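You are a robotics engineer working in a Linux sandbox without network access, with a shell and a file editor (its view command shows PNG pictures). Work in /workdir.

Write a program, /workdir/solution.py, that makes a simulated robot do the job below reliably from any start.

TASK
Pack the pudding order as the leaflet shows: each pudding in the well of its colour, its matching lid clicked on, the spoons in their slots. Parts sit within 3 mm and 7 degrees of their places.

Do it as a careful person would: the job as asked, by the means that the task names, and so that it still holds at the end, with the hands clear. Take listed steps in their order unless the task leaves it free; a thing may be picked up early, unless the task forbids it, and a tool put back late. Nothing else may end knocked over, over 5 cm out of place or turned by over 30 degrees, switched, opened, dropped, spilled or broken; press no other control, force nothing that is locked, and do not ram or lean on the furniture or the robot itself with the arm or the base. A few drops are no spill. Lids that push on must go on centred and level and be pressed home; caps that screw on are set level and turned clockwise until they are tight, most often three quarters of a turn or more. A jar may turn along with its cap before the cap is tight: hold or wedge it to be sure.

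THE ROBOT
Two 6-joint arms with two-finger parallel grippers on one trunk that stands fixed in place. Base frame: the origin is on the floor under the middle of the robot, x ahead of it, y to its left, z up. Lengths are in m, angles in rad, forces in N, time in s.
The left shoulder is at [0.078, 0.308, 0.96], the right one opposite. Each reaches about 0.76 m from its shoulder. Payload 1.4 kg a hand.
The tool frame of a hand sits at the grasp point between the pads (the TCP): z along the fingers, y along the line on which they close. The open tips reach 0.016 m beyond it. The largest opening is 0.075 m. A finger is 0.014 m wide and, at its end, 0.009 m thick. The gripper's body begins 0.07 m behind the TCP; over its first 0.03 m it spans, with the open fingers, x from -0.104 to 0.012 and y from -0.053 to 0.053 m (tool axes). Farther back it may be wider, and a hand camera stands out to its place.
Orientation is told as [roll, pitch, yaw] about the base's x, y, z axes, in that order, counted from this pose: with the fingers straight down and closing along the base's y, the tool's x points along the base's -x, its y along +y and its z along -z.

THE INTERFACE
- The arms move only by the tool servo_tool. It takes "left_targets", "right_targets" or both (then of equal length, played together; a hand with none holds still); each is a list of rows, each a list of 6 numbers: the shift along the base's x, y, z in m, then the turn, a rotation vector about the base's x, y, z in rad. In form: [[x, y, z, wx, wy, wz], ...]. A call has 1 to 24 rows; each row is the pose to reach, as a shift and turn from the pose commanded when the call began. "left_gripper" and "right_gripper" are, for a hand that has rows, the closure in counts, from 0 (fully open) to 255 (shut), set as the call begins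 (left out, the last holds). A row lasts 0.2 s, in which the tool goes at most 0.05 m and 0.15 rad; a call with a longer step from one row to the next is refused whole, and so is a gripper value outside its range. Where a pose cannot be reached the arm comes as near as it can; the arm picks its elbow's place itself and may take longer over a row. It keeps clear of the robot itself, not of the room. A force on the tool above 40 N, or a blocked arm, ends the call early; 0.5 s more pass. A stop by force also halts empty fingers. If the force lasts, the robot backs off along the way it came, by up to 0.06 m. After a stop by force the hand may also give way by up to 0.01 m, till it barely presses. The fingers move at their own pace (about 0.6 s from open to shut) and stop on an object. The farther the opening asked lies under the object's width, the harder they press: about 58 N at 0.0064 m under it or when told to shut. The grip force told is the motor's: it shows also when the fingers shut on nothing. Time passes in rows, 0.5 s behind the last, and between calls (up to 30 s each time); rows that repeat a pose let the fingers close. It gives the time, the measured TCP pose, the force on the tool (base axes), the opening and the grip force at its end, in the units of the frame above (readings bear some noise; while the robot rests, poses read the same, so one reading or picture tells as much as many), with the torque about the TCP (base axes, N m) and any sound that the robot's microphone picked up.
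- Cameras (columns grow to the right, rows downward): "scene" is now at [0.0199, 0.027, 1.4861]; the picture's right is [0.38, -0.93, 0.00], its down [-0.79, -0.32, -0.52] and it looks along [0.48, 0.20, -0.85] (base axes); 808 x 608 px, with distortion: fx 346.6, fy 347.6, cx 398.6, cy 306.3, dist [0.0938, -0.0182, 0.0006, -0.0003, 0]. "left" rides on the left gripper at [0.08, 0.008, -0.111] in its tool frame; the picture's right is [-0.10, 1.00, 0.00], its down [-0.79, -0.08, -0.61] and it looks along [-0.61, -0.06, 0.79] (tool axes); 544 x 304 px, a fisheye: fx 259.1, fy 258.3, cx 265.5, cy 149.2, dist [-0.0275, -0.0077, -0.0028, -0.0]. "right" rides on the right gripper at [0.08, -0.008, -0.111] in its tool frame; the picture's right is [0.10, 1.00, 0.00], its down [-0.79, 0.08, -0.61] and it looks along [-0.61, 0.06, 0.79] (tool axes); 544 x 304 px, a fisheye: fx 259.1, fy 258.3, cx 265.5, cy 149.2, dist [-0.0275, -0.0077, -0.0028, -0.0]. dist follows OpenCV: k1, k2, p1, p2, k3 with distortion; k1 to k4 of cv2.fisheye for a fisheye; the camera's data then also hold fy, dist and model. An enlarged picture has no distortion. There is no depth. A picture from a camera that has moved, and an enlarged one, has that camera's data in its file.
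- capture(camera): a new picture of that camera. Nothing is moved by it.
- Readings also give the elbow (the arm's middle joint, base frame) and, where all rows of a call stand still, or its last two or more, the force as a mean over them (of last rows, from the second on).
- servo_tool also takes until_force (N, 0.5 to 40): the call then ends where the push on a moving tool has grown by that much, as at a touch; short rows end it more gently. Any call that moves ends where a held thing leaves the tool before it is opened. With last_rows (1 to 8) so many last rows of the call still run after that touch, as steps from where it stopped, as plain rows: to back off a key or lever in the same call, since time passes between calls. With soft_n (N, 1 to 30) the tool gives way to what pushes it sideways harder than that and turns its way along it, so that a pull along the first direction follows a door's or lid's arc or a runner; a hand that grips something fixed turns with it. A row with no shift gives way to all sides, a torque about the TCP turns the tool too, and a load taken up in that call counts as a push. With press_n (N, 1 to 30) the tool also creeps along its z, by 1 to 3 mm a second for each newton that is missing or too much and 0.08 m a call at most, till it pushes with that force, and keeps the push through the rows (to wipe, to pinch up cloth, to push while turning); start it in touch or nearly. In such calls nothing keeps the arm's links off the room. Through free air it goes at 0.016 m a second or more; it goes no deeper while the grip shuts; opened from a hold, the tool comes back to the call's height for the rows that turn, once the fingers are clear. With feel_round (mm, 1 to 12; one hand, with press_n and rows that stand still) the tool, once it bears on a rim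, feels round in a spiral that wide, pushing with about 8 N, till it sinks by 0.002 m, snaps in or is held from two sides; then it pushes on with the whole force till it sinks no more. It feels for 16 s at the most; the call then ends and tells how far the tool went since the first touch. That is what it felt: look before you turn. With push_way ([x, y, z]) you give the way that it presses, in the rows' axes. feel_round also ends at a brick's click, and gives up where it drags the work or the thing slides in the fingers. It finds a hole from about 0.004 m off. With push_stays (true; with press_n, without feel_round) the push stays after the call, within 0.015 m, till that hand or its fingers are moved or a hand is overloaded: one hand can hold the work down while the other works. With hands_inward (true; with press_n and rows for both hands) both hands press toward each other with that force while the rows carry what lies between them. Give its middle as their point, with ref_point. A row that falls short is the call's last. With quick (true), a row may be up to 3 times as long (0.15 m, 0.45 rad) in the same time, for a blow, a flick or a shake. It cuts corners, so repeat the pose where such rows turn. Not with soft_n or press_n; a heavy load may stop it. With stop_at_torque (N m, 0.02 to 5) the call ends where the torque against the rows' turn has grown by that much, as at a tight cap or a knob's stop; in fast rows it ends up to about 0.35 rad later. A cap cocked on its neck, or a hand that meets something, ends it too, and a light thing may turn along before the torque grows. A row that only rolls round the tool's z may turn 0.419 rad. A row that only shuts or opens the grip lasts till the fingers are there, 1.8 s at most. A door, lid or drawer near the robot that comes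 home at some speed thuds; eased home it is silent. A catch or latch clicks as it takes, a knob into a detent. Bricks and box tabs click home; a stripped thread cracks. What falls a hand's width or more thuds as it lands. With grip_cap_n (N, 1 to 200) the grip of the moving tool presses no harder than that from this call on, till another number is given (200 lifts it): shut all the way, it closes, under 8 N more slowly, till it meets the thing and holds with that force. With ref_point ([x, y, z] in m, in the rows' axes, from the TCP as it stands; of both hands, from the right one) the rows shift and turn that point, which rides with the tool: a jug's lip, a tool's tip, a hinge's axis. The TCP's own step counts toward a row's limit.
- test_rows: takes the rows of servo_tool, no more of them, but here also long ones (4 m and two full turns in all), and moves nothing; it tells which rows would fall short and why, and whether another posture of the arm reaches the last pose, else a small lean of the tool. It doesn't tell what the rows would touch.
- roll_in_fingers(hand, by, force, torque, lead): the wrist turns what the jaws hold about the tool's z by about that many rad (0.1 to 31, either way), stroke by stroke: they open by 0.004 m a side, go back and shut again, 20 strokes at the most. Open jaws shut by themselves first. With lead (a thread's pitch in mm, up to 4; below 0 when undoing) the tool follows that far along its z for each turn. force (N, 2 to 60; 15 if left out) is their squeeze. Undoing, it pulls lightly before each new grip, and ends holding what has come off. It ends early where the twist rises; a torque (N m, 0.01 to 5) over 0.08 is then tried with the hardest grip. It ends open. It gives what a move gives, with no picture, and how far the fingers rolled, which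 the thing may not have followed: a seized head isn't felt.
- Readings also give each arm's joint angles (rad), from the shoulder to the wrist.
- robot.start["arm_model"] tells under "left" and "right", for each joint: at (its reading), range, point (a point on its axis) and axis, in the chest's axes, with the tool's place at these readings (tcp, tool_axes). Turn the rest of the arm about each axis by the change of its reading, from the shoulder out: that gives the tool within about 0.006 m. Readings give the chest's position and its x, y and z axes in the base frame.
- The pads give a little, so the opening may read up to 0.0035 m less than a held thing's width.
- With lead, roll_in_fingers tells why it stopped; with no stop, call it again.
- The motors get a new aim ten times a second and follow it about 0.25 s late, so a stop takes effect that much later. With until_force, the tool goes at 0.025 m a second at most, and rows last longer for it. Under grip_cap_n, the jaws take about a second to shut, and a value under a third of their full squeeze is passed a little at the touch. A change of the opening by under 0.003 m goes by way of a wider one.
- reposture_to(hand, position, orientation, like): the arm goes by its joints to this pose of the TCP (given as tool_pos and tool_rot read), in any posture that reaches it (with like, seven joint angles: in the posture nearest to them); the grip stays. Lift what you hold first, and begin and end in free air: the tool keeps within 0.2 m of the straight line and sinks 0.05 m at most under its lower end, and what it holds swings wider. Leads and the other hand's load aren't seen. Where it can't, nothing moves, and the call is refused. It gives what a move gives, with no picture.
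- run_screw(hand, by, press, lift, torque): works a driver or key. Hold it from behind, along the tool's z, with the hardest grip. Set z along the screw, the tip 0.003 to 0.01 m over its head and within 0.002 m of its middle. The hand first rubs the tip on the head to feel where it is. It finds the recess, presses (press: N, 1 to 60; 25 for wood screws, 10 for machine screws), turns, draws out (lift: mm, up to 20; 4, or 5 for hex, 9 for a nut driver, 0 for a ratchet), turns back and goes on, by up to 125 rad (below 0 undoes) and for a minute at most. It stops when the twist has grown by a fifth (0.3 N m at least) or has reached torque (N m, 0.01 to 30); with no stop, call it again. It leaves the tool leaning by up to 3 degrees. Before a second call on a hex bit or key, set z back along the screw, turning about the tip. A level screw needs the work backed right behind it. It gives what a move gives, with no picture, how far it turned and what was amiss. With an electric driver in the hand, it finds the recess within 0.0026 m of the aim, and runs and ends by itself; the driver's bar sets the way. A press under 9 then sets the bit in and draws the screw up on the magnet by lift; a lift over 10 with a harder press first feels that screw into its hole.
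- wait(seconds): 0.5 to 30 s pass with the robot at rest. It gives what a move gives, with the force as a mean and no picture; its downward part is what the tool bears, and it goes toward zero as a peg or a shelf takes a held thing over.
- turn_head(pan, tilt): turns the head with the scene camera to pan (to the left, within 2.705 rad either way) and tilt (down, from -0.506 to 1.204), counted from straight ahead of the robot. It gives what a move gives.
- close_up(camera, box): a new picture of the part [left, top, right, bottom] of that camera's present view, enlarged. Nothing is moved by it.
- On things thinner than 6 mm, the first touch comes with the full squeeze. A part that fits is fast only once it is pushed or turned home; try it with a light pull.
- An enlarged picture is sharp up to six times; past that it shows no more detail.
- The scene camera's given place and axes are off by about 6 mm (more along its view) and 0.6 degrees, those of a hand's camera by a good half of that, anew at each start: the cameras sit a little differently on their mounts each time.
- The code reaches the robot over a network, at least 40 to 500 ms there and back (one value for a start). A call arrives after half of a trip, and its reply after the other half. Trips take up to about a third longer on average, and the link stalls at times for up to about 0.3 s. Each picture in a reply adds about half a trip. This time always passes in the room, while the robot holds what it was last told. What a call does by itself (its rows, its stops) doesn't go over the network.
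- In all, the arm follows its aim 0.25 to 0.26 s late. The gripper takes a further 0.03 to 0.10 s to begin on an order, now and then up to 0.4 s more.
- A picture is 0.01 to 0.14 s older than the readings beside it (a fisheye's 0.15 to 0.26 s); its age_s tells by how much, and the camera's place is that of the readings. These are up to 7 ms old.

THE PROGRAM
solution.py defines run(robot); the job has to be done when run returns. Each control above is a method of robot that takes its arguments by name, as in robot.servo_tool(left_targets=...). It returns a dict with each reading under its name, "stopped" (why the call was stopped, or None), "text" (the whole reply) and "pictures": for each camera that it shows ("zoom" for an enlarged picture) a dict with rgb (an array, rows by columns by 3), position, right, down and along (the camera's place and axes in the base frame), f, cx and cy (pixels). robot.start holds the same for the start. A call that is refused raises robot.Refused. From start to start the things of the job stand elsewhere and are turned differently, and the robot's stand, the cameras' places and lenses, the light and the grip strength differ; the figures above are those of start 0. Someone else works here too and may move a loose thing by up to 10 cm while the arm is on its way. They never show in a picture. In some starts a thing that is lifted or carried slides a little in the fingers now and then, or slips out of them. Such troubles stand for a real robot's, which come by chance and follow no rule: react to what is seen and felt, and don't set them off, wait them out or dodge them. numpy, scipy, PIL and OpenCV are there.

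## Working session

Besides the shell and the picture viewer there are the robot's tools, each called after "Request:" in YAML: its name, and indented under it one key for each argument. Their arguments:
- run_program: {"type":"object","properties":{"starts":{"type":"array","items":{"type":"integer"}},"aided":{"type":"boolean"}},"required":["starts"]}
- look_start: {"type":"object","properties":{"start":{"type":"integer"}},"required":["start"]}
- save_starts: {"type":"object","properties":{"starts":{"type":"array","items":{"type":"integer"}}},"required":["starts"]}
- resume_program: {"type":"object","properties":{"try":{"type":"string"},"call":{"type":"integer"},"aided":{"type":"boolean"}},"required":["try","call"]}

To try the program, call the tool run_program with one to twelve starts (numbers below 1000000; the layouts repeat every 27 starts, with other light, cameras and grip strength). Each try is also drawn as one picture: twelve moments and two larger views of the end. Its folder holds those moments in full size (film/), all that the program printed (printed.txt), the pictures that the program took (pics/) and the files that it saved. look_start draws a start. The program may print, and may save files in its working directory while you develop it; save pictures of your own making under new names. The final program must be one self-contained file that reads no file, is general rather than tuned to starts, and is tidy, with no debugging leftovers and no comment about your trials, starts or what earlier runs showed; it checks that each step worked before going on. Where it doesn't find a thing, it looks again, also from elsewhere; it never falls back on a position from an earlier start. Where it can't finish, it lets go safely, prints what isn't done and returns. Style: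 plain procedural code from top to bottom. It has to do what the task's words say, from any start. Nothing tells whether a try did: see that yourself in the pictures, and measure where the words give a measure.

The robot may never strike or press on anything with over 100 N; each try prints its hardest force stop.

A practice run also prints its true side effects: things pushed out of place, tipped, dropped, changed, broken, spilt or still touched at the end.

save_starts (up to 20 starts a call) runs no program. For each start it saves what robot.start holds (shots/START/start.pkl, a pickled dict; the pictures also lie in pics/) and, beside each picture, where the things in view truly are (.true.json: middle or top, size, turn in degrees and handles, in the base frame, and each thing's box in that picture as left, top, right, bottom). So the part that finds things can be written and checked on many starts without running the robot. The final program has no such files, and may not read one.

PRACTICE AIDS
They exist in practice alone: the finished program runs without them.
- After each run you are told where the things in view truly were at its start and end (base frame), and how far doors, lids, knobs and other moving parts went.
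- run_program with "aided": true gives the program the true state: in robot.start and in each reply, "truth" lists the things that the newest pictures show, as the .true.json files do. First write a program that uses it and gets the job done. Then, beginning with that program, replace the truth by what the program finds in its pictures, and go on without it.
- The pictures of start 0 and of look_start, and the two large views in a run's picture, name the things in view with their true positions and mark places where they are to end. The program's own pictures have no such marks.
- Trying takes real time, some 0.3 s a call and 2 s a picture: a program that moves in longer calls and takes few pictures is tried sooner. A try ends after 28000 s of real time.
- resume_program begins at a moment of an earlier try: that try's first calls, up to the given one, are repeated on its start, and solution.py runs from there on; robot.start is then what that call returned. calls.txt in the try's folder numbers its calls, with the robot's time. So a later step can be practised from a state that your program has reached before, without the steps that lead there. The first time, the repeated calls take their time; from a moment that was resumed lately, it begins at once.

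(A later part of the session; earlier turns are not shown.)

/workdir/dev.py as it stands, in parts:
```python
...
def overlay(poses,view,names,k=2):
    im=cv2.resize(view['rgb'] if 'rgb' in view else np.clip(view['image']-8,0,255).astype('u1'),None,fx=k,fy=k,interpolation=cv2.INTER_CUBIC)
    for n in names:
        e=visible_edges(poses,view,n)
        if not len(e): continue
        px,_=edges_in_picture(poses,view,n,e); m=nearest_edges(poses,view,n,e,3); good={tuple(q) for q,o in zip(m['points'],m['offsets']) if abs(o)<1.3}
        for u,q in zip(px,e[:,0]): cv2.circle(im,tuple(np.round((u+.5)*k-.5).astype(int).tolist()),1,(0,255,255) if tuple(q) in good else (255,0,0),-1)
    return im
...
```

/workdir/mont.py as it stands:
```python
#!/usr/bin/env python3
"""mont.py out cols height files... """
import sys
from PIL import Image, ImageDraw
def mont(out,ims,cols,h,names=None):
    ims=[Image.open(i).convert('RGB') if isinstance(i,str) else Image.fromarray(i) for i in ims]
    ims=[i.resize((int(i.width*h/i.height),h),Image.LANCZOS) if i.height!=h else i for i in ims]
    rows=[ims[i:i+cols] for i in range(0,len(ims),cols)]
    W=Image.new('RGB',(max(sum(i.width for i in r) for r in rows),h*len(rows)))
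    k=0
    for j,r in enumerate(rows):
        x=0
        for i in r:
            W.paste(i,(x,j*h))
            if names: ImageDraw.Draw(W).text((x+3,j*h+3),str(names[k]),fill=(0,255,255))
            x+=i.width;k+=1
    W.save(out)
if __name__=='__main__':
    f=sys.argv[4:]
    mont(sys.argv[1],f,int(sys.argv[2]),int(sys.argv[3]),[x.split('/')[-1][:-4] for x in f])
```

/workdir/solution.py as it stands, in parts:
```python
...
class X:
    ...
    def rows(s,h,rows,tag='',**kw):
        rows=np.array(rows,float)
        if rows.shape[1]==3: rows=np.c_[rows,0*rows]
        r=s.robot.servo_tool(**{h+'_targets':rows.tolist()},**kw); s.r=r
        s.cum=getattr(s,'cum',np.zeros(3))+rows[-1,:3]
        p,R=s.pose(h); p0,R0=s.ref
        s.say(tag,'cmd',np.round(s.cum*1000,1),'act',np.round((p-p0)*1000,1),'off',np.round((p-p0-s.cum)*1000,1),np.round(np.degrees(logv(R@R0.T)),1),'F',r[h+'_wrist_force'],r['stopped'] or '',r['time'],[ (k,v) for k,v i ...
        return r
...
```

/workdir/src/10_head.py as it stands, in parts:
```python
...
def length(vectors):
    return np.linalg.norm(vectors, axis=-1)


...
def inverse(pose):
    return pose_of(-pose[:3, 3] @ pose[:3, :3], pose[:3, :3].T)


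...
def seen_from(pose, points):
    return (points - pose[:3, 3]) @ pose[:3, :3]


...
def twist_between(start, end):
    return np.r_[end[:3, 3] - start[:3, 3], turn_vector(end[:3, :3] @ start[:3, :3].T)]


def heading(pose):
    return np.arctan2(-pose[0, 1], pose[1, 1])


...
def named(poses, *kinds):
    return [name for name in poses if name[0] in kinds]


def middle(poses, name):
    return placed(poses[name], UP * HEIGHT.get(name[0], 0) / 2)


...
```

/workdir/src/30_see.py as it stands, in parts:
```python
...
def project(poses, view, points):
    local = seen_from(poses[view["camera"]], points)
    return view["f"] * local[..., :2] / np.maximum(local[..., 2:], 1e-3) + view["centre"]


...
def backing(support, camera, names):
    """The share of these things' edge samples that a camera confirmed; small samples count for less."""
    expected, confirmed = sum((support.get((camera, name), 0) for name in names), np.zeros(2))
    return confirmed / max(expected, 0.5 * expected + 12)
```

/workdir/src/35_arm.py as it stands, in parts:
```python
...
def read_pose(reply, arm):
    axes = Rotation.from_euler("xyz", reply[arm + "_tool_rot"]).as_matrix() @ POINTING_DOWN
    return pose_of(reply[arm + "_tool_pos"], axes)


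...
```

```bash
cd /workdir; df -h . | tail -1; ls runs/007_start14/pics | head -20; cat > dbg.py <<'EOF'


# ================= DEV ONLY =================
import pickle, time, traceback, copy
LOG=open('say.txt','w'); FITS=[]; ST={'t':0,'pic':0,'world':None,'calls':0,'real':time.time()}
def say(*a): print(f"[{ST['calls']} {ST['t']:.0f}]",*a,file=LOG,flush=True)
def mm(v): return np.round(np.asarray(v)*1000,1).tolist()
def dg(v): return np.round(np.degrees(v),1).tolist()
def nm(n): return f"{n[0]}:{n[1]}" if n else None
class Spy:
    def __init__(s,r): s.r=r; s.start=r.start; s.Refused=r.Refused
    def __getattr__(s,k):
        def call(**kw):
            ST['calls']+=1
            rep=getattr(s.r,k)(**kw)
            ST['t']=rep.get('time',ST['t'])
            if k=='close_up': ST['pic']+=1
            if 'truth' in rep and k=='close_up': ST['truth']=rep['truth']
            if k=='servo_tool':
                a='left' if 'left_targets' in kw else 'right'; rows=np.array(kw[a+'_targets']); h=ST['world'][a]
                got=twist_between(h['reading'],read_pose(rep,a))
                ex={x:y for x,y in rep.items() if x not in s.start and 'mean' not in x and 'allow' not in x and x not in('truth',)}
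                say('  servo',a[0],len(rows),'cmd',mm(rows[-1,:3]),dg(rows[-1,3:]),'miss',mm(got[:3]-rows[-1,:3]),dg(got[3:]-rows[-1,3:]),'F',rep[a+'_wrist_force'],'w',mm(rep[a+'_gripper_width']),rep[a+'_finger_force'],{x:y for x,y in kw.items() if 'targets' not in x} or '',rep['stopped'] or '',ex or '')
            return rep
        return call
def wrap(name):
    def deco(f):
        old=globals()[name]; globals()[name]=lambda *a,**k: f(old,*a,**k)
    return deco
@wrap('new_world')
def _(old,*a): ST['world']=old(*a); return ST['world']
@wrap('close_up')
def _(old,*a): v=old(*a); v['id']=ST['pic']; return v
@wrap('fit')
def _(old,poses,views,names,movers,sweeps=()):
    sv=lambda v:{k:x for k,x in v.items() if k!='image'}
    rec=dict(call=ST['calls'],poses=dict(poses),views=[sv(v) for v in views],names=list(names),movers=copy.deepcopy(movers),sweeps=[(v['id'],list(g),s) for v,g,s in sweeps])
    out=old(poses,views,names,movers,sweeps); rec.update(out=out[0],support=out[1],truth=ST.get('truth'),reading={a:ST['world'][a]['reading'] for a in ARMS}); FITS.append(rec); ST['fit']=rec; ST['movers']=movers
    return out
def sup(rec,least=15): return ' '.join(f"{c[0]}/{n[0][:2]}{str(n[1])[:3]}={v[1]/v[0]:.2f}" for (c,n),v in rec['support'].items() if v[0]>least and (n[0] in PARTS or n[0]=='finger'))
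@wrap('look')
def _(old,robot,world,arm,points,target=None,**k):
    held=world[arm]['holds']; g=world[arm]['grip']; out=old(robot,world,arm,points,target,**k); r=ST['fit']; H=('hand',arm)
    d=twist_between(r['poses'][H],r['out'][H]); b=twist_between(world[arm]['reading'],world['poses'][H]); s=''
    if target in r['poses']: e=twist_between(r['poses'][target],r['out'][target]); s+=f" target {mm(e[:3])} {dg(e[3:])}"
    if held: e=twist_between(g,inverse(r['out'][H])@r['out'][held]); s+=f" inhand {mm(e[:3])} {dg(e[3:])}"
    fx=named(r['names'],*CARRIER,'stand')
    say('LOOK',f'fit{len(FITS)-1}',arm[0],nm(target),'ok' if out else 'FAIL','hand',mm(d[:3]),dg(d[3:]),'bias',mm(b[:3]),dg(b[3:]),s,'fix',[round(backing(r['support'],v['camera'][1],fx),2) for v in r['views']],sup(r))
    return out
@wrap('calibrate_mount')
def _(old,robot,world,arm): old(robot,world,arm); say('MOUNT',f'fit{len(FITS)-1}',arm,world[arm]['calibrated'],mm(world[arm]['mount'][:3,3]-world[arm]['given mount'][:3,3]),sup(ST['fit']))
@wrap('survey')
def _(old,robot,world):
    n=len(FITS); out=old(robot,world); r=FITS[n]; P=world['poses']
    say('SURVEY',f'fit{n}','fits',len(FITS)-n,'carrier',round(backing(r['support'],'scene',named(P,'well','slot')),2),sup(r),'unconfirmed',[nm(x) for x in named(P,*PARTS) if x not in out],'new',{nm(x):mm(P[x][:2,3]) for x in out if x not in r['poses'] or length(P[x][:3,3]-r['poses'][x][:3,3])>0.005})
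    return out
def st(s): return (s['arm'][0],round(np.degrees(np.arccos(-s['grasp']['tool'][2,2]))),s['grasp']['width'],'spin',dg(heading(s['site']['pose']@s['turn']@s['grasp']['tool'])),'cost',round(s['cost'],1),nm(s['site']['holder']))
@wrap('pick')
def _(old,robot,world,name,s): say('PICK',nm(name),*st(s),mm(world['poses'][name][:3,3]),'real',round(time.time()-ST['real'])); return old(robot,world,name,s)
@wrap('put')
def _(old,robot,world,name,s): say('PUT',nm(name),*st(s)); return old(robot,world,name,s)
@wrap('home_in')
def _(old,*a,**k): c=ST['calls']; o=old(*a,**k); say(' homed',mm(o),'in',ST['calls']-c); return o
@wrap('run')
def _(old,robot):
    try: old(Spy(robot))
    except Exception: say(traceback.format_exc()); print(traceback.format_exc()[-700:])
    finally:
        say('END real',round(time.time()-ST['real']),'cpu',round(time.process_time())); pickle.dump(FITS,open('fits.pkl','wb')); pickle.dump(ST['world'],open('world.pkl','wb'))
EOF
cat > build.sh <<'EOF'
#!/bin/bash
# build.sh [final]
if [ "$1" = final ]; then cat src/*.py > solution.py; else cat src/*.py dbg.py $1 > solution.py; fi
python3 -m py_compile solution.py && wc -l solution.py
EOF
chmod +x build.sh; ./build.sh
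```

```text
/dev/vda        252G  1.7G   80G   2% /
000_left.json
000_left.png
000_right.json
000_right.png
000_scene.json
000_scene.png
018_right.json
018_right.png
030_zoom.json
030_zoom.png
031_scene.json
031_scene.png
1264 solution.py
```

Request:
run_program:
  starts: [0]
  aided: true

```text
start 0: the program ran to its end; ended at 316 s after 183 calls; force stops 0; side effects: pudding spoon is still touched; picture: runs/008_start0/film.png
truly, at the start (base frame, m): matcha pudding middle [0.218, 0.398, 0.778], turned -42.0 degrees; mango pudding middle [0.431, 0.541, 0.778], turned 179.0 degrees; berry pudding middle [0.248, 0.527, 0.778], turned -15.0 degrees; cocoa pudding middle [0.523, 0.513, 0.778], turned -4.0 degrees; birch spoon middle [0.46, 0.45, 0.795], turned -90.0 degrees; birch spoon middle [0.46, 0.39, 0.795], turned -90.0 degrees; birch spoon middle [0.46, 0.03, 0.795], turned -90.0 degrees; birch spoon middle [0.46, -0.03, 0.795], turned -90.0 degrees; green pudding lid middle [0.539, 0.149, 0.755], turned -115.0 degrees; yellow pudding lid middle [0.533, -0.044, 0.755], turned -77.0 degrees; pink pudding lid middle [0.373, 0.061, 0.755], turned -130.0 degrees; brown pudding lid middle [0.33, -0.045, 0.755], turned -92.0 degrees; pulp carrier middle [0.33, 0.21, 0.764], turned -90.0 degrees; pudding board middle [0.385, 0.21, 0.758], turned -90.0 degrees
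truly, at the end (base frame, m): matcha pudding middle [0.218, 0.398, 0.778], turned -42.0 degrees; mango pudding middle [0.431, 0.541, 0.778], turned 179.0 degrees; berry pudding middle [0.248, 0.527, 0.778], turned -16.0 degrees; cocoa pudding middle [0.523, 0.513, 0.778], turned -4.0 degrees; birch spoon middle [0.419, 0.231, 0.799], turned 91.0 degrees; birch spoon middle [0.419, 0.272, 0.799], turned 92.0 degrees; birch spoon middle [0.419, 0.191, 0.799], turned -89.0 degrees; birch spoon middle [0.419, 0.152, 0.835], turned -90.0 degrees; green pudding lid middle [0.539, 0.149, 0.755], turned -115.0 degrees; yellow pudding lid middle [0.533, -0.044, 0.755], turned -77.0 degrees; pink pudding lid middle [0.373, 0.061, 0.755], turned -131.0 degrees; brown pudding lid middle [0.33, -0.045, 0.755], turned -92.0 degrees; pudding board middle [0.385, 0.21, 0.758], turned -90.0 degrees; pulp carrier middle [0.332, 0.211, 0.764], turned -90.0 degrees; pudding order leaflet middle [0.735, 0.294, 0.873], turned -91.0 degrees; box board middle [0.72, 0.21, 0.584], turned -90.0 degrees
~~~^^^^^^^^^^^^
  File "solution.py", line 1186, in run
    put(robot, world, plan["name"], plan["put"])
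    ~~~^^^^^^^^^^^^^^^^^^^^^^^^^^^^^^^^^^^^^^^^^
  File "solution.py", line 1223, in <lambda>
    old=globals()[name]; globals()[name]=lambda *a,**k: f(old,*a,**k)
                                                        ~^^^^^^^^^^^^
  File "solution.py", line 1256, in _
    def _(old,robot,world,name,s): say('PUT',nm(name),*st(s)); return old(robot,world,name,s)
                                                                      ~~~^^^^^^^^^^^^^^^^^^^^
  File "solution.py", line 1149, in put
    raise Setback("it is not seen in the hand")
<run_path>.Setback: it is not seen in the hand
```

```bash
cd /workdir; wc -l src/*; head -c 9000 runs/008_start0/say.txt; echo ......; grep -v servo runs/008_start0/say.txt | tail -n +14 | cut -c1-330 | head -60
```

```text
  147 src/10_head.py
  133 src/20_shapes.py
  230 src/30_see.py
  112 src/35_arm.py
  201 src/40_find.py
  172 src/50_plan.py
   95 src/60_move.py
  105 src/70_job.py
 1195 total
[1 4]   servo l 15 cmd [-208.9, 34.7, 43.4] [0.3, 0.3, 74.9] miss [0.7, -0.6, -0.4] [-0.1, 0.2, -0.4] F [0.1, -1.5, -2.6] w 75.4 0.1   
[2 8]   servo r 15 cmd [-208.4, -123.8, 49.8] [0.5, -0.6, -74.9] miss [1.2, -0.2, -1.4] [-0.3, -0.1, 0.4] F [-0.2, 1.2, -0.9] w 74.8 0.0   
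[6 8] SURVEY fit2 fits 39 carrier 0.96 s/sp0=0.96 s/sp1=0.93 s/sp2=0.96 s/sp3=0.64 unconfirmed [] new {'cup:matcha': [219.0, 399.6], 'cup:mango': [433.4, 542.7], 'cup:berry': [249.7, 529.5], 'cup:cocoa': [525.4, 514.0], 'lid:matcha': [539.7, 148.8], 'lid:mango': [533.0, -44.6], 'lid:berry': [373.3, 61.1], 'lid:cocoa': [329.9, -45.0]}
[6 8] PICK spoon:1 l 0 0.003 spin 89.3 cost 0.2 stand:1 [460.2, 389.8, 748.0] real 39
[7 34]   servo l 13 cmd [353.2, -84.9, -90.6] [0.3, 0.1, 14.6] miss [-1.9, -0.0, -0.3] [0.1, -0.4, 0.1] F [-2.7, -1.2, -0.9] w 75.4 0.1 {'left_gripper': 0}  
[8 34] MOUNT fit41 left True [1.5, -1.7, 1.1] l/fi('l=0.82 l/fi('l=0.89
[9 34] LOOK fit42 l spoon:1 ok hand [0.5, 3.0, -1.7] [3.0, -1.5, 2.0] bias [0.5, 3.0, -1.7] [3.0, -1.5, 2.0]  target [0.5, 0.0, -0.9] [0.2, 0.0, -0.7] fix [np.float64(0.78)] l/sp0=0.91 l/sp1=0.83 l/cuman=0.95 l/cucoc=0.77
[10 38]   servo l 3 cmd [0.5, -3.1, -38.9] [-3.0, 2.0, -2.8] miss [-0.7, -1.0, 2.3] [0.3, 0.1, 0.1] F [-4.4, -1.2, -0.3] w 24.9 0.1 {'left_gripper': 170}  
[11 38] LOOK fit43 l spoon:1 ok hand [0.3, -0.7, -0.4] [-0.1, 0.1, -0.0] bias [0.8, 2.3, -2.3] [3.0, -1.4, 1.9]  target [0.1, 0.1, -0.0] [-0.1, -0.1, -0.1] fix [np.float64(0.65)] l/sp0=0.90 l/sp1=0.76
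[12 41]   servo l 5 cmd [-0.4, 1.1, -41.3] [-0.2, -0.4, -0.4] miss [-0.1, 0.4, 0.9] [0.1, -0.0, -0.2] F [0.2, -0.2, 0.2] w 24.9 0.1   
[13 42]   servo l 2 cmd [0.0, -0.3, -4.2] [-0.0, 0.0, 0.1] miss [0.3, -0.0, 0.7] [0.0, -0.1, -0.0] F [0.1, -0.5, -0.8] w 24.9 0.0   
[14 44]   servo l 2 cmd [-0.2, -0.1, -1.7] [-0.0, 0.0, 0.1] miss [0.2, 0.1, 1.0] [0.0, -0.0, -0.1] F [-0.1, 0.7, 1.8] w 24.9 0.1   
[14 44]  homed [-0.3, -0.1, -1.8] in 2
[15 45]   servo l 1 cmd [0.0, 0.0, 0.0] [0.0, 0.0, 0.0] miss [-0.9, -0.5, -0.4] [-0.4, 0.2, -0.0] F [-1.3, -0.1, 1.0] w 1.8 58.2 {'left_gripper': 255}  
[16 47]   servo l 5 cmd [0.1, 0.0, 48.0] [-0.0, -0.0, -0.0] miss [0.4, -0.2, -8.4] [-0.2, 0.8, -0.2] F [-3.7, -1.2, -0.4] w 1.8 58.2   
[16 47] PUT spoon:1 l 0 0.003 spin -90.2 cost 0.3 slot:0
[17 49]   servo l 2 cmd [0.0, 0.0, 15.0] [-0.0, -0.0, -0.0] miss [-0.8, 0.6, 1.3] [0.1, -0.1, 0.1] F [-1.9, -0.9, -1.0] w 1.8 58.3   
[18 55]   servo l 22 cmd [-28.5, -78.8, 9.2] [-1.2, -1.5, -120.8] miss [0.4, 2.0, 1.2] [-0.7, -0.2, 0.5] F [-2.0, 0.6, -1.1] w 1.8 58.0   
[19 58]   servo l 12 cmd [-13.8, -38.3, 4.4] [-0.7, -0.1, -57.8] miss [1.0, -0.4, 0.8] [-0.2, 0.1, -0.1] F [3.9, -1.3, 0.0] w 1.8 57.9   
[20 60]   servo l 2 cmd [-1.5, -1.7, -17.2] [-0.0, -0.8, -0.4] miss [-0.5, -0.9, 1.2] [-0.2, -0.2, -0.2] F [1.6, -0.3, 0.8] w 1.8 58.3   
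[22 60] LOOK fit44 l slot:0 ok hand [-1.8, -2.3, 3.9] [3.3, -3.4, -0.2] bias [-1.4, -0.6, 2.7] [1.2, -2.9, 1.7]  target [0.0, 0.0, 0.0] [0.0, 0.0, 0.0] inhand [-1.4, -0.5, 5.5] [0.5, -0.4, 0.4] fix [np.float64(0.81), np.float64(0.24)] l/limat=0.94 l/liber=0.25 l/sp1=0.63 s/sp1=0.49
[23 64]   servo l 3 cmd [2.1, 2.8, -10.4] [-2.8, 3.1, 0.8] miss [-0.6, -2.0, 2.9] [0.0, -0.3, -0.3] F [-2.8, -0.3, -0.7] w 1.8 57.4   
[24 65]   servo l 2 cmd [0.3, 1.4, -3.5] [-0.0, 0.1, 0.1] miss [1.3, 0.1, 1.3] [0.1, -0.3, -0.1] F [-0.7, -0.5, 1.3] w 1.8 57.6   
[25 67]   servo l 2 cmd [-0.8, 0.3, -1.9] [-0.0, 0.2, 0.1] miss [-0.7, -0.3, -0.6] [0.0, 0.2, 0.0] F [-0.8, -1.0, 0.4] w 1.8 58.1   
[26 68]   servo l 2 cmd [0.3, 0.3, -0.1] [-0.0, -0.0, 0.0] miss [-0.2, 1.0, 0.1] [0.0, 0.0, 0.1] F [-0.5, 0.0, 0.1] w 1.8 57.7   
[27 70]   servo l 2 cmd [0.3, -0.6, -0.1] [-0.0, -0.0, -0.0] miss [-0.4, 1.0, -2.0] [0.1, 0.4, 0.1] F [-1.1, -0.2, 0.5] w 1.8 57.7   
[28 71]   servo l 2 cmd [0.4, -0.9, 1.4] [-0.0, -0.2, -0.1] miss [1.7, -0.1, 0.0] [0.1, 0.0, -0.0] F [-3.0, 0.9, -0.4] w 1.8 58.0   
[29 73]   servo l 2 cmd [-1.1, -0.2, 0.4] [-0.1, -0.1, -0.0] miss [-0.4, -0.1, -1.7] [-0.2, 0.1, 0.0] F [0.7, -0.9, 0.2] w 1.8 58.3   
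[29 73]  homed [0.2, 0.2, 1.8] in 6
[31 73] LOOK fit45 l slot:0 ok hand [0.0, -1.2, -0.6] [0.1, 0.1, -0.3] bias [-1.2, -1.5, 1.6] [1.5, -2.6, 1.4]  target [0.0, 0.0, 0.0] [0.0, 0.0, 0.0] inhand [0.1, 0.2, -7.9] [-0.3, 0.3, 0.6] fix [np.float64(0.85), np.float64(0.82)] l/sp1=0.88 s/sp1=0.63
[32 77]   servo l 2 cmd [-0.3, 1.2, -8.2] [-0.3, -0.0, 0.8] miss [0.5, -1.5, 3.8] [-0.0, -0.4, -0.5] F [0.8, 0.5, 0.8] w 1.8 58.0   
[33 78]   servo l 2 cmd [-0.4, 1.1, -4.1] [0.0, 0.2, 0.3] miss [-1.5, -0.2, -0.4] [0.0, 0.3, 0.2] F [-0.5, -0.5, 0.4] w 1.8 57.5   
[34 79]   servo l 2 cmd [1.0, 0.4, -0.9] [0.0, -0.0, 0.0] miss [-0.8, -0.3, 0.5] [-0.0, 0.0, -0.0] F [-0.3, -0.7, -0.5] w 1.8 57.8   
[35 81]   servo l 2 cmd [0.8, 0.4, -0.6] [0.0, -0.0, 0.0] miss [-0.6, 0.1, -0.3] [-0.0, 0.2, 0.1] F [-1.5, 0.0, 0.6] w 1.8 58.5   
[36 82]   servo l 2 cmd [0.7, 0.0, 0.1] [0.0, -0.1, -0.1] miss [1.3, 0.4, -1.8] [-0.1, -0.4, 0.1] F [0.6, 0.6, 0.0] w 1.8 57.4   
[37 84]   servo l 2 cmd [-0.8, -0.2, 1.2] [0.1, 0.1, -0.1] miss [-0.3, -0.8, -1.3] [0.1, 0.0, -0.2] F [-0.8, 0.6, 0.1] w 1.8 58.5   
[38 85]   servo l 2 cmd [-0.0, 0.5, 1.3] [0.0, 0.1, 0.1] miss [0.9, -0.1, 0.6] [-0.0, -0.1, 0.1] F [-0.2, 0.3, -0.3] w 1.8 57.8   
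[38 85]  homed [-1.0, 0.2, -0.1] in 6
[40 85] LOOK fit46 l slot:0 ok hand [0.0, -0.7, -0.0] [-0.1, 0.0, -0.1] bias [-1.1, -2.1, 1.5] [1.5, -2.6, 1.3]  target [0.0, 0.0, 0.0] [0.0, 0.0, 0.0] inhand [0.1, 0.0, -0.6] [-0.0, -0.1, 0.5] fix [np.float64(0.84), np.float64(0.81)] l/sp1=0.91 s/sp1=0.60
[41 89]   servo l 2 cmd [-0.8, -0.4, 2.1] [0.1, 0.2, 0.5] miss [-1.2, -1.4, -1.2] [-0.1, 0.3, -0.4] F [-3.3, 1.3, -0.8] w 1.8 57.8   
[42 90]   servo l 2 cmd [0.9, 1.0, -0.5] [0.0, -0.1, 0.2] miss [0.4, 0.4, 2.1] [-0.0, -0.0, 0.1] F [-1.2, 0.1, -1.3] w 1.8 57.9   
[43 92]   servo l 2 cmd [-0.1, 0.0, -1.7] [0.0, -0.0, 0.1] miss [0.2, -0.1, 1.1] [-0.1, -0.0, 0.2] F [-0.8, -1.1, -0.9] w 1.8 57.7   
[44 93]   servo l 2 cmd [-0.2, 0.1, -1.3] [0.1, -0.0, -0.1] miss [1.3, 0.5, 0.8] [-0.1, -0.2, 0.1] F [0.1, -0.6, 0.7] w 1.8 57.6   
[45 95]   servo l 2 cmd [-1.0, -0.3, -0.9] [0.1, 0.1, -0.1] miss [-0.6, -0.7, -0.6] [0.2, 0.0, -0.1] F [2.5, -0.3, 1.1] w 1.8 57.0   
[45 95]  homed [0.2, 0.4, 0.2] in 4
[47 95] LOOK fit47 l slot:0 ok hand [0.1, 0.9, 0.0] [-0.1, 0.0, 0.1] bias [-1.0, -1.3, 1.5] [1.4, -2.6, 1.4]  target [0.0, 0.0, 0.0] [0.0, 0.0, 0.0] inhand [0.0, -0.0, 0.1] [-0.0, 0.0, 0.5] fix [np.float64(0.83), np.float64(0.83)] l/sp1=0.91 s/sp1=0.58
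[48 98]   servo l 2 cmd [0.5, -1.7, 3.0] [-0.1, 0.1, 0.3] miss [-0.6, -0.3, -0.7] [0.1, 0.2, -0.3] F [-1.1, 0.0, -1.3] w 1.8 57.8   
[49 100]   servo l 2 cmd [0.4, 0.2, -0.9] [-0.0, -0.1, 0.1] miss [-0.0, 0.5, 0.8] [0.0, 0.0, 0.2] F [-1.0, 1.0, -1.1] w 1.8 58.1   
[50 101]   servo l 2 cmd [0.1, -0.3, -0.8] [-0.0, -0.1, -0.0] miss [-0.0, 0.1, 0.4] [0.0, 0.1, 0.0] F [-1.3, 0.4, 0.1] w 1.8 57.9   
[51 102]   servo l 2 cmd [0.1, -0.2, -0.5] [-0.0, -0.1, -0.0] miss [0.0, 0.3, 0.2] [0.0, 0.1, 0.0] F [0.2, 0.4, -0.6] w 1.8 58.0   
[51 102]  homed [0.1, -0.4, -0.5] in 3
[52 104]   servo l 2 cmd [0.0, -0.2, -6.5] [0.0, 0.0, 0.0] miss [-0.0, 0.2, 1.2] [-0.1, -0.4, 0.0] F [-3.7, -0.3, -0.2] w 1.8 57.3   
[53 106]   servo l 2 cmd [-0.3, -0.1, -9.2] [0.0, 0.0, 0.0] miss [0.7, 0.1, 0.4] [0.0, 0.0, 0.1] F [-0.2, 0.3, 0.7] w 1.8 58.0   
[54 107]   servo l 2 cmd [-0.5, -0.1, -8.4] [0.0, 0.0, 0.0] miss [0.7, -0.1, -0.0] [0.0, 0.0, 0.0] F [0.2, -0.3, 0.3] w 1.8 57.9   
[55 108]   servo l 2 cmd [-0.7, -0.0, -7.9] [0.0, 0.0, 0.0] miss [0.5, -0.1, 0.3] [0.0, -0.1, 0.0] F [1.2, 0.0, 0.7] w 1.8 58.7   
[56 110]   servo l 2 cmd [-0.7, 0.1, -1.3] [0.0, 0.0, 0.0] miss [-0.0, -0.2, 0.7] [0.0, -0.1, -0.1] F [1.0, -0.4, 1.7] w 1.8 57.6   
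[57 111]   servo l 2 cmd [-0.4, 0.1, -0.7] [0.0, 0.0, 0.0] miss [0.5, 0.2, 0.4] [0.0, 0.0, 0.0] F [0.1, -0.6, 3.2] w 1.8 57.8   
[58 113]   servo l 2 cmd [0.0, 0.0, -6.0] [0.0, 0.0, 0.0] miss [0.1, -0.3, 5.6] [0.1, -0.1, 0.0] F [1.5, -0.2, 8.1] w 1.8 58.1   
[59 114]   servo l 2 cmd [0.0, 0.0, -6.0] [0.0, 0.0, 0.0] miss [0.2, 0.6, 5.7] [0.2, -0.1, 0.1] F [2.4, -0.1, 9.4] w 1.8 58.0   
[60 114] LOOK fit48 l None ok hand [-1.2, -1.6, 0.9] [0.3, 0.1, -0.1] bias [-1.9, -3.0, 2.3] [1.7, -2.5, 1.3]  inhand [-1.1, -0.2, 0.6] [0.1, -0.7, 0.0] fix [np.float64(0.8)] l/sp1=0.86
[61 117]   servo l 4 cmd [0.0, 0.0, 7.0] [0.0, 0.0, 0.0] miss [0.2, -0.9, -6.3] [0.0, -0.0, -0.1] F [-0.4, -0.2, 4.5] w 1.8 58.0   
[62 119]   servo l 1 cmd [0.0, 0.0, 0.0] [0.0, 0.0, 0.0] miss [-2.8, -0.2, -7.6] [-0.2, 0.8, 0.0] F [0.9, 0.7, 0.5] w 14.8 0.1 {'left_gripper': 204}  
[63 120]   servo l 4 cmd [0.4, -0.1, 44.9] [0.0, 0.0, -0.0] miss [-1.0, 0.8, -3.3] [-0.0, 0.3, 0.1] F [0.6, -0.5, -1.8] w 14.8 0.0   
[64 120] LOOK fit49 l spoon:1 ok hand [0.2, -0.4, -0.7] [0.0, 0.1, 0.1] bias [-2.0, -3.3, 1.5] [1.7, -2.4, 1.4]  target [0.1, 0.1, -0.6] [-0.2, -0.3, 0.4] fix [np.float64(0.7)] l/sp1=0.73
[64 120] PICK spoon:0 l 10 0.003 spin 88.3 cost 0.2 stand:0 [460.4, 449.8......
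[47 95] LOOK fit47 l slot:0 ok hand [0.1, 0.9, 0.0] [-0.1, 0.0, 0.1] bias [-1.0, -1.3, 1.5] [1.4, -2.6, 1.4]  target [0.0, 0.0, 0.0] [0.0, 0.0, 0.0] inhand [0.0, -0.0, 0.1] [-0.0, 0.0, 0.5] fix [np.float64(0.83), np.float64(0.83)] l/sp1=0.91 s/sp1=0.58
[51 102]  homed [0.1, -0.4, -0.5] in 3
[60 114] LOOK fit48 l None ok hand [-1.2, -1.6, 0.9] [0.3, 0.1, -0.1] bias [-1.9, -3.0, 2.3] [1.7, -2.5, 1.3]  inhand [-1.1, -0.2, 0.6] [0.1, -0.7, 0.0] fix [np.float64(0.8)] l/sp1=0.86
[64 120] LOOK fit49 l spoon:1 ok hand [0.2, -0.4, -0.7] [0.0, 0.1, 0.1] bias [-2.0, -3.3, 1.5] [1.7, -2.4, 1.4]  target [0.1, 0.1, -0.6] [-0.2, -0.3, 0.4] fix [np.float64(0.7)] l/sp1=0.73
[64 120] PICK spoon:0 l 10 0.003 spin 88.3 cost 0.2 stand:0 [460.4, 449.8, 748.0] real 185
[69 137] LOOK fit50 l spoon:0 ok hand [2.4, 0.5, 0.3] [-0.8, -0.0, 0.0] bias [1.3, 3.2, 0.4] [2.1, -1.5, 1.7]  target [-0.0, 0.2, 0.6] [-0.2, 0.2, -0.1] fix [np.float64(0.69)] l/sp0=0.85 l/cuman=0.64 l/cucoc=0.59
[72 143]  homed [0.1, -0.7, 0.2] in 2
[74 147] PUT spoon:0 l 10 0.003 spin -90.2 cost 0.3 slot:1
[80 160] LOOK fit51 l slot:1 ok hand [-1.8, 0.2, 0.8] [0.3, -0.0, 0.1] bias [-2.6, -1.3, 1.7] [1.7, -2.2, 1.7]  target [0.0, 0.0, 0.0] [0.0, 0.0, 0.0] inhand [-0.1, -0.1, -2.8] [0.2, 0.2, 0.5] fix [np.float64(0.88), np.float64(0.84)] l/sp1=0.79 l/sp2=0.03 l/limat=0.91 l/liber=0.51 l/sp0=0.91 s/sp1=0.58 s/limat=0.87 s/sp0=0.55
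[87 172]  homed [-0.1, 0.4, 1.3] in 6
[89 172] LOOK fit52 l slot:1 ok hand [-0.5, -1.5, -0.1] [0.0, 0.0, -0.3] bias [-2.9, -2.9, 1.6] [1.7, -2.2, 1.4]  target [0.0, 0.0, 0.0] [0.0, 0.0, 0.0] inhand [-0.1, -0.1, -0.1] [0.1, -0.0, 0.3] fix [np.float64(0.88), np.float64(0.84)] l/sp1=0.75 l/limat=0.77 l/liber=0.50 l/sp0=0.80 s/sp1=0.56 s/limat=0.83 s/sp0=0.50
[96 185]  homed [-0.9, 0.7, -0.9] in 6
[98 185] LOOK fit53 l slot:1 ok hand [0.2, 0.4, 0.3] [0.1, 0.0, 0.1] bias [-2.7, -2.5, 1.9] [1.8, -2.1, 1.5]  target [0.0, 0.0, 0.0] [0.0, 0.0, 0.0] inhand [1.5, 0.1, -0.0] [-0.1, 1.6, 0.3] fix [np.float64(0.85), np.float64(0.86)] l/sp1=0.73 l/limat=0.80 l/liber=0.49 l/sp0=0.83 s/sp1=0.59 s/limat=0.86 s/sp0=0.35
[99 189]  homed [0.4, -0.2, -0.6] in 0
[101 189] LOOK fit54 l slot:1 ok hand [-0.1, -0.5, -0.1] [-0.0, -0.0, -0.1] bias [-2.8, -2.9, 1.6] [1.9, -2.1, 1.4]  target [0.0, 0.0, 0.0] [0.0, 0.0, 0.0] inhand [-1.4, -0.0, 0.2] [0.1, -1.6, 0.2] fix [np.float64(0.87), np.float64(0.84)] l/sp1=0.68 l/limat=0.81 l/liber=0.47 l/sp0=0.84 s/sp1=0.58 s/limat=0.86 s/sp0=0.55
[110 203] LOOK fit55 l None ok hand [-0.7, -0.3, 0.9] [0.0, 0.1, -0.0] bias [-3.2, -3.1, 2.4] [1.9, -2.0, 1.4]  inhand [0.7, -0.3, 0.1] [0.2, 0.2, -0.1] fix [np.float64(0.86)] l/sp1=0.61 l/liber=0.45 l/sp0=1.00
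[114 209] LOOK fit56 l spoon:0 ok hand [0.7, 0.7, -1.0] [-0.0, -0.0, 0.1] bias [-2.8, -2.3, 1.4] [1.9, -2.0, 1.5]  target [0.6, -0.1, 0.0] [0.1, 0.3, 0.6] fix [np.float64(0.73)] l/sp0=0.89 l/sp1=0.75
[114 209] PICK spoon:2 l 10 0.003 spin -90.2 cost 0.1 stand:2 [458.9, 29.8, 748.0] real 313
[118 218] LOOK fit57 l spoon:2 ok hand [-0.8, 1.4, -0.8] [0.0, -0.0, 0.2] bias [-4.4, -5.0, 1.1] [0.7, -2.6, 1.9]  target [-0.2, -0.1, -0.1] [0.1, 0.3, -0.7] fix [np.float64(0.77)] l/sp2=0.81 l/sp3=0.89 l/liman=0.91
[120 221] LOOK fit58 l spoon:2 ok hand [0.1, 0.2, 0.4] [0.0, -0.0, 0.1] bias [-4.5, -4.6, 1.6] [0.7, -2.6, 1.9]  target [0.1, -0.1, -0.3] [0.0, -0.1, -0.3] fix [np.float64(0.72)] l/sp2=0.88 l/sp3=0.80 l/liman=0.94
[122 225]  homed [-0.2, 0.5, -1.0] in 1
[124 229] PUT spoon:2 l 10 0.003 spin -90.2 cost 0.2 slot:2
[129 234] LOOK fit59 l slot:2 ok hand [-1.0, -2.2, 0.7] [0.1, 0.0, -0.3] bias [-3.6, -4.1, 1.8] [1.6, -2.3, 1.5]  target [0.0, 0.0, 0.0] [0.0, 0.0, 0.0] inhand [-1.1, -0.2, -3.5] [0.4, -0.8, 0.4] fix [np.float64(0.86), np.float64(0.86)] l/sp0=0.76 l/limat=0.81 l/liber=0.72 l/sp2=0.89 s/sp0=0.49 s/sp1=0.00 s/limat=0.66 s/sp2=0.47
[134 244]  homed [-0.1, -0.1, 0.4] in 4
[136 244] LOOK fit60 l slot:2 ok hand [-0.1, 0.7, 0.1] [-0.1, -0.0, 0.0] bias [-3.5, -3.6, 2.0] [1.5, -2.3, 1.5]  target [0.0, 0.0, 0.0] [0.0, 0.0, 0.0] inhand [0.6, 0.0, -0.2] [-0.1, 1.9, 0.3] fix [np.float64(0.83), np.float64(0.86)] l/sp0=0.79 l/liber=0.67 l/sp2=0.90 s/sp0=0.50 s/sp1=0.00 s/limat=0.80 s/sp2=0.35
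[143 256]  homed [1.2, -0.5, 1.3] in 6
[145 256] LOOK fit61 l slot:2 ok hand [0.3, -0.1, -0.0] [-0.0, 0.1, -0.1] bias [-3.2, -3.5, 1.8] [1.5, -2.2, 1.4]  target [0.0, 0.0, 0.0] [0.0, 0.0, 0.0] inhand [-1.6, 0.0, -2.7] [0.0, -1.3, 0.4] fix [np.float64(0.8), np.float64(0.29)] l/sp0=0.77 l/liber=0.65 l/sp2=0.93 s/sp0=0.25 s/sp1=0.00 s/limat=0.52 s/sp2=0.50
[154 270] LOOK fit62 l None ok hand [-0.7, -0.7, 0.8] [-0.0, -0.1, -0.1] bias [-3.5, -4.3, 2.7] [1.5, -2.2, 1.4]  inhand [0.9, -0.2, 0.4] [0.1, 0.2, -0.0] fix [np.float64(0.8)] l/sp0=0.80 l/liber=0.58
[158 276] LOOK fit63 l spoon:2 ok hand [0.3, 0.7, -1.0] [0.0, 0.0, -0.1] bias [-3.5, -3.5, 1.7] [1.5, -2.2, 1.3]  target [0.4, -0.1, 0.1] [0.1, 0.4, -0.1] fix [np.float64(0.82)] l/sp0=0.67 l/sp2=0.61 l/liber=0.81
[158 276] PICK spoon:3 l 20 0.003 spin -90.6 cost 0.4 stand:3 [458.5, -30.3, 748.0] real 417
[162 284] LOOK fit64 l spoon:3 ok hand [-0.7, 1.6, -0.7] [0.1, 0.1, 0.1] bias [-6.0, -5.2, 1.3] [0.7, -2.1, 1.8]  target [-0.3, -0.2, 0.3] [0.1, -0.4, -0.7] fix [np.float64(0.88)] l/sp3=0.90 l/liman=0.93
[167 292]  homed [0.6, 0.2, 1.3] in 4
[169 296] PUT spoon:3 l 20 0.003 spin -90.2 cost 0.3 slot:3
[174 302] LOOK fit65 l slot:3 ok hand [-0.7, -1.2, 1.0] [0.0, -0.1, -0.0] bias [-4.3, -3.7, 1.6] [1.4, -2.0, 1.6]  target [0.0, 0.0, 0.0] [0.0, 0.0, 0.0] inhand [-1.8, -0.4, 0.2] [0.3, -0.4, 0.0] fix [np.float64(0.95), np.float64(0.89)] l/sp2=0.84 l/limat=0.74 l/liman=0.96 l/liber=0.91 l/licoc=0.89 l/sp3=0.58 s/sp0=0.43 s/sp1=0.
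[181 315]  homed [-0.8, -0.2, -0.6] in 6
[183 315] LOOK fit66 l slot:3 ok hand [-0.2, 0.1, 0.0] [0.1, -0.0, -0.1] bias [-4.3, -3.6, 1.6] [1.5, -2.0, 1.5]  target [0.0, 0.0, 0.0] [0.0, 0.0, 0.0] inhand [0.1, 0.0, 0.2] [0.1, -0.1, -0.0] fix [np.float64(0.91), np.float64(0.88)] l/sp2=0.88 l/liman=0.97 l/liber=0.91 l/licoc=0.86 l/sp3=0.55 s/sp0=0.44 s/sp1=0.00 s/sp2=0.36 s
[183 315] Traceback (most recent call last):
  File "solution.py", line 1261, in _
    try: old(Spy(robot))
         ~~~^^^^^^^^^^^^
  File "solution.py", line 1186, in run
    put(robot, world, plan["name"], plan["put"])
    ~~~^^^^^^^^^^^^^^^^^^^^^^^^^^^^^^^^^^^^^^^^^
  File "solution.py", line 1223, in <lambda>
    old=globals()[name]; globals()[name]=lambda *a,**k: f(old,*a,**k)
                                                        ~^^^^^^^^^^^^
  File "solution.py", line 1256, in _
    def _(old,robot,world,name,s): say('PUT',nm(name),*st(s)); return old(robot,world,name,s)
                                                                      ~~~^^^^^^^^^^^^^^^^^^^^
  File "solution.py", line 1149, in put
    raise Setback("it is not seen in the hand")
<run_path>.Setback: it is not seen in the hand

[183 315] END real 466 cpu 50
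```

```bash
cd /workdir; export OMP_NUM_THREADS=1 OPENBLAS_NUM_THREADS=1; cat >> dev.py <<'EOF'
import os
def rundir(k): return sorted(glob.glob(f'runs/{int(k):03d}_*'))[0]
_c={}
def fits(k):
    if k not in _c: _c[k]=pickle.load(open(rundir(k)+'/fits.pkl','rb'))
    return _c[k]
def load(k,i):
    r=dict(fits(k)[i]); Z=sorted(glob.glob(rundir(k)+'/pics/*_zoom.png'),key=lambda f:int(os.path.basename(f).split('_')[0])); V=[]
    for v in r['views']:
        rgb=cv2.imread(Z[v['id']-1])[...,::-1].copy(); V.append({**v,'rgb':rgb,'image':cv2.GaussianBlur(rgb.astype(np.float32)+8,(0,0),0.8)})
    r['views']=V; return r
import copy
def refit(r):
    by={v['id']:v for v in r['views']}
    return fit(r['poses'],r['views'],r['names'],copy.deepcopy(r['movers']),[(by[i],g,s) for i,g,s in r['sweeps']])
def crop(im,P,v,c,rad,k=2):
    u=project(P,v,np.array([c]))[0]*k; s=int(k*v['f']*rad/seen_from(P[v['camera']],np.array(c))[2])
    return cv2.getRectSubPix(im,(2*s,2*s),(float(u[0]),float(u[1])))
EOF
cat > show.py <<'EOF'
"""show.py run fit[:kind:label]... [raw] [re] [h=..] [c=..] [r=..]"""
from dev import *
a=sys.argv[2:]; o={x.split('=')[0]:float(x.split('=')[1]) for x in a if '=' in x}; ims=[];nms=[]
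for x in a:
    if not x[0].isdigit(): continue
    q=x.split(':'); r=load(sys.argv[1],int(q[0])); P=refit(r)[0] if 're' in a else r['out']
    for v in r['views']:
        L=[overlay(P,v,r['names'])]
        if 'raw' in a: L.append(overlay(P,v,[]))
        if 'only' in a: L=[overlay(P,v,[])]
        for im in L:
            if len(q)>1: im=crop(im,P,v,middle(P,(q[1],int(q[2]) if q[2].isdigit() else q[2])),o.get('r',0.06))
            ims.append(im); nms.append(x)
mont('tmp/a.png',ims,int(o.get('c',3)),int(o.get('h',500)),nms)
EOF
python3 show.py 8 46:spoon:1 66:spoon:3 raw c=4 h=480
```

```text
(no output)
```

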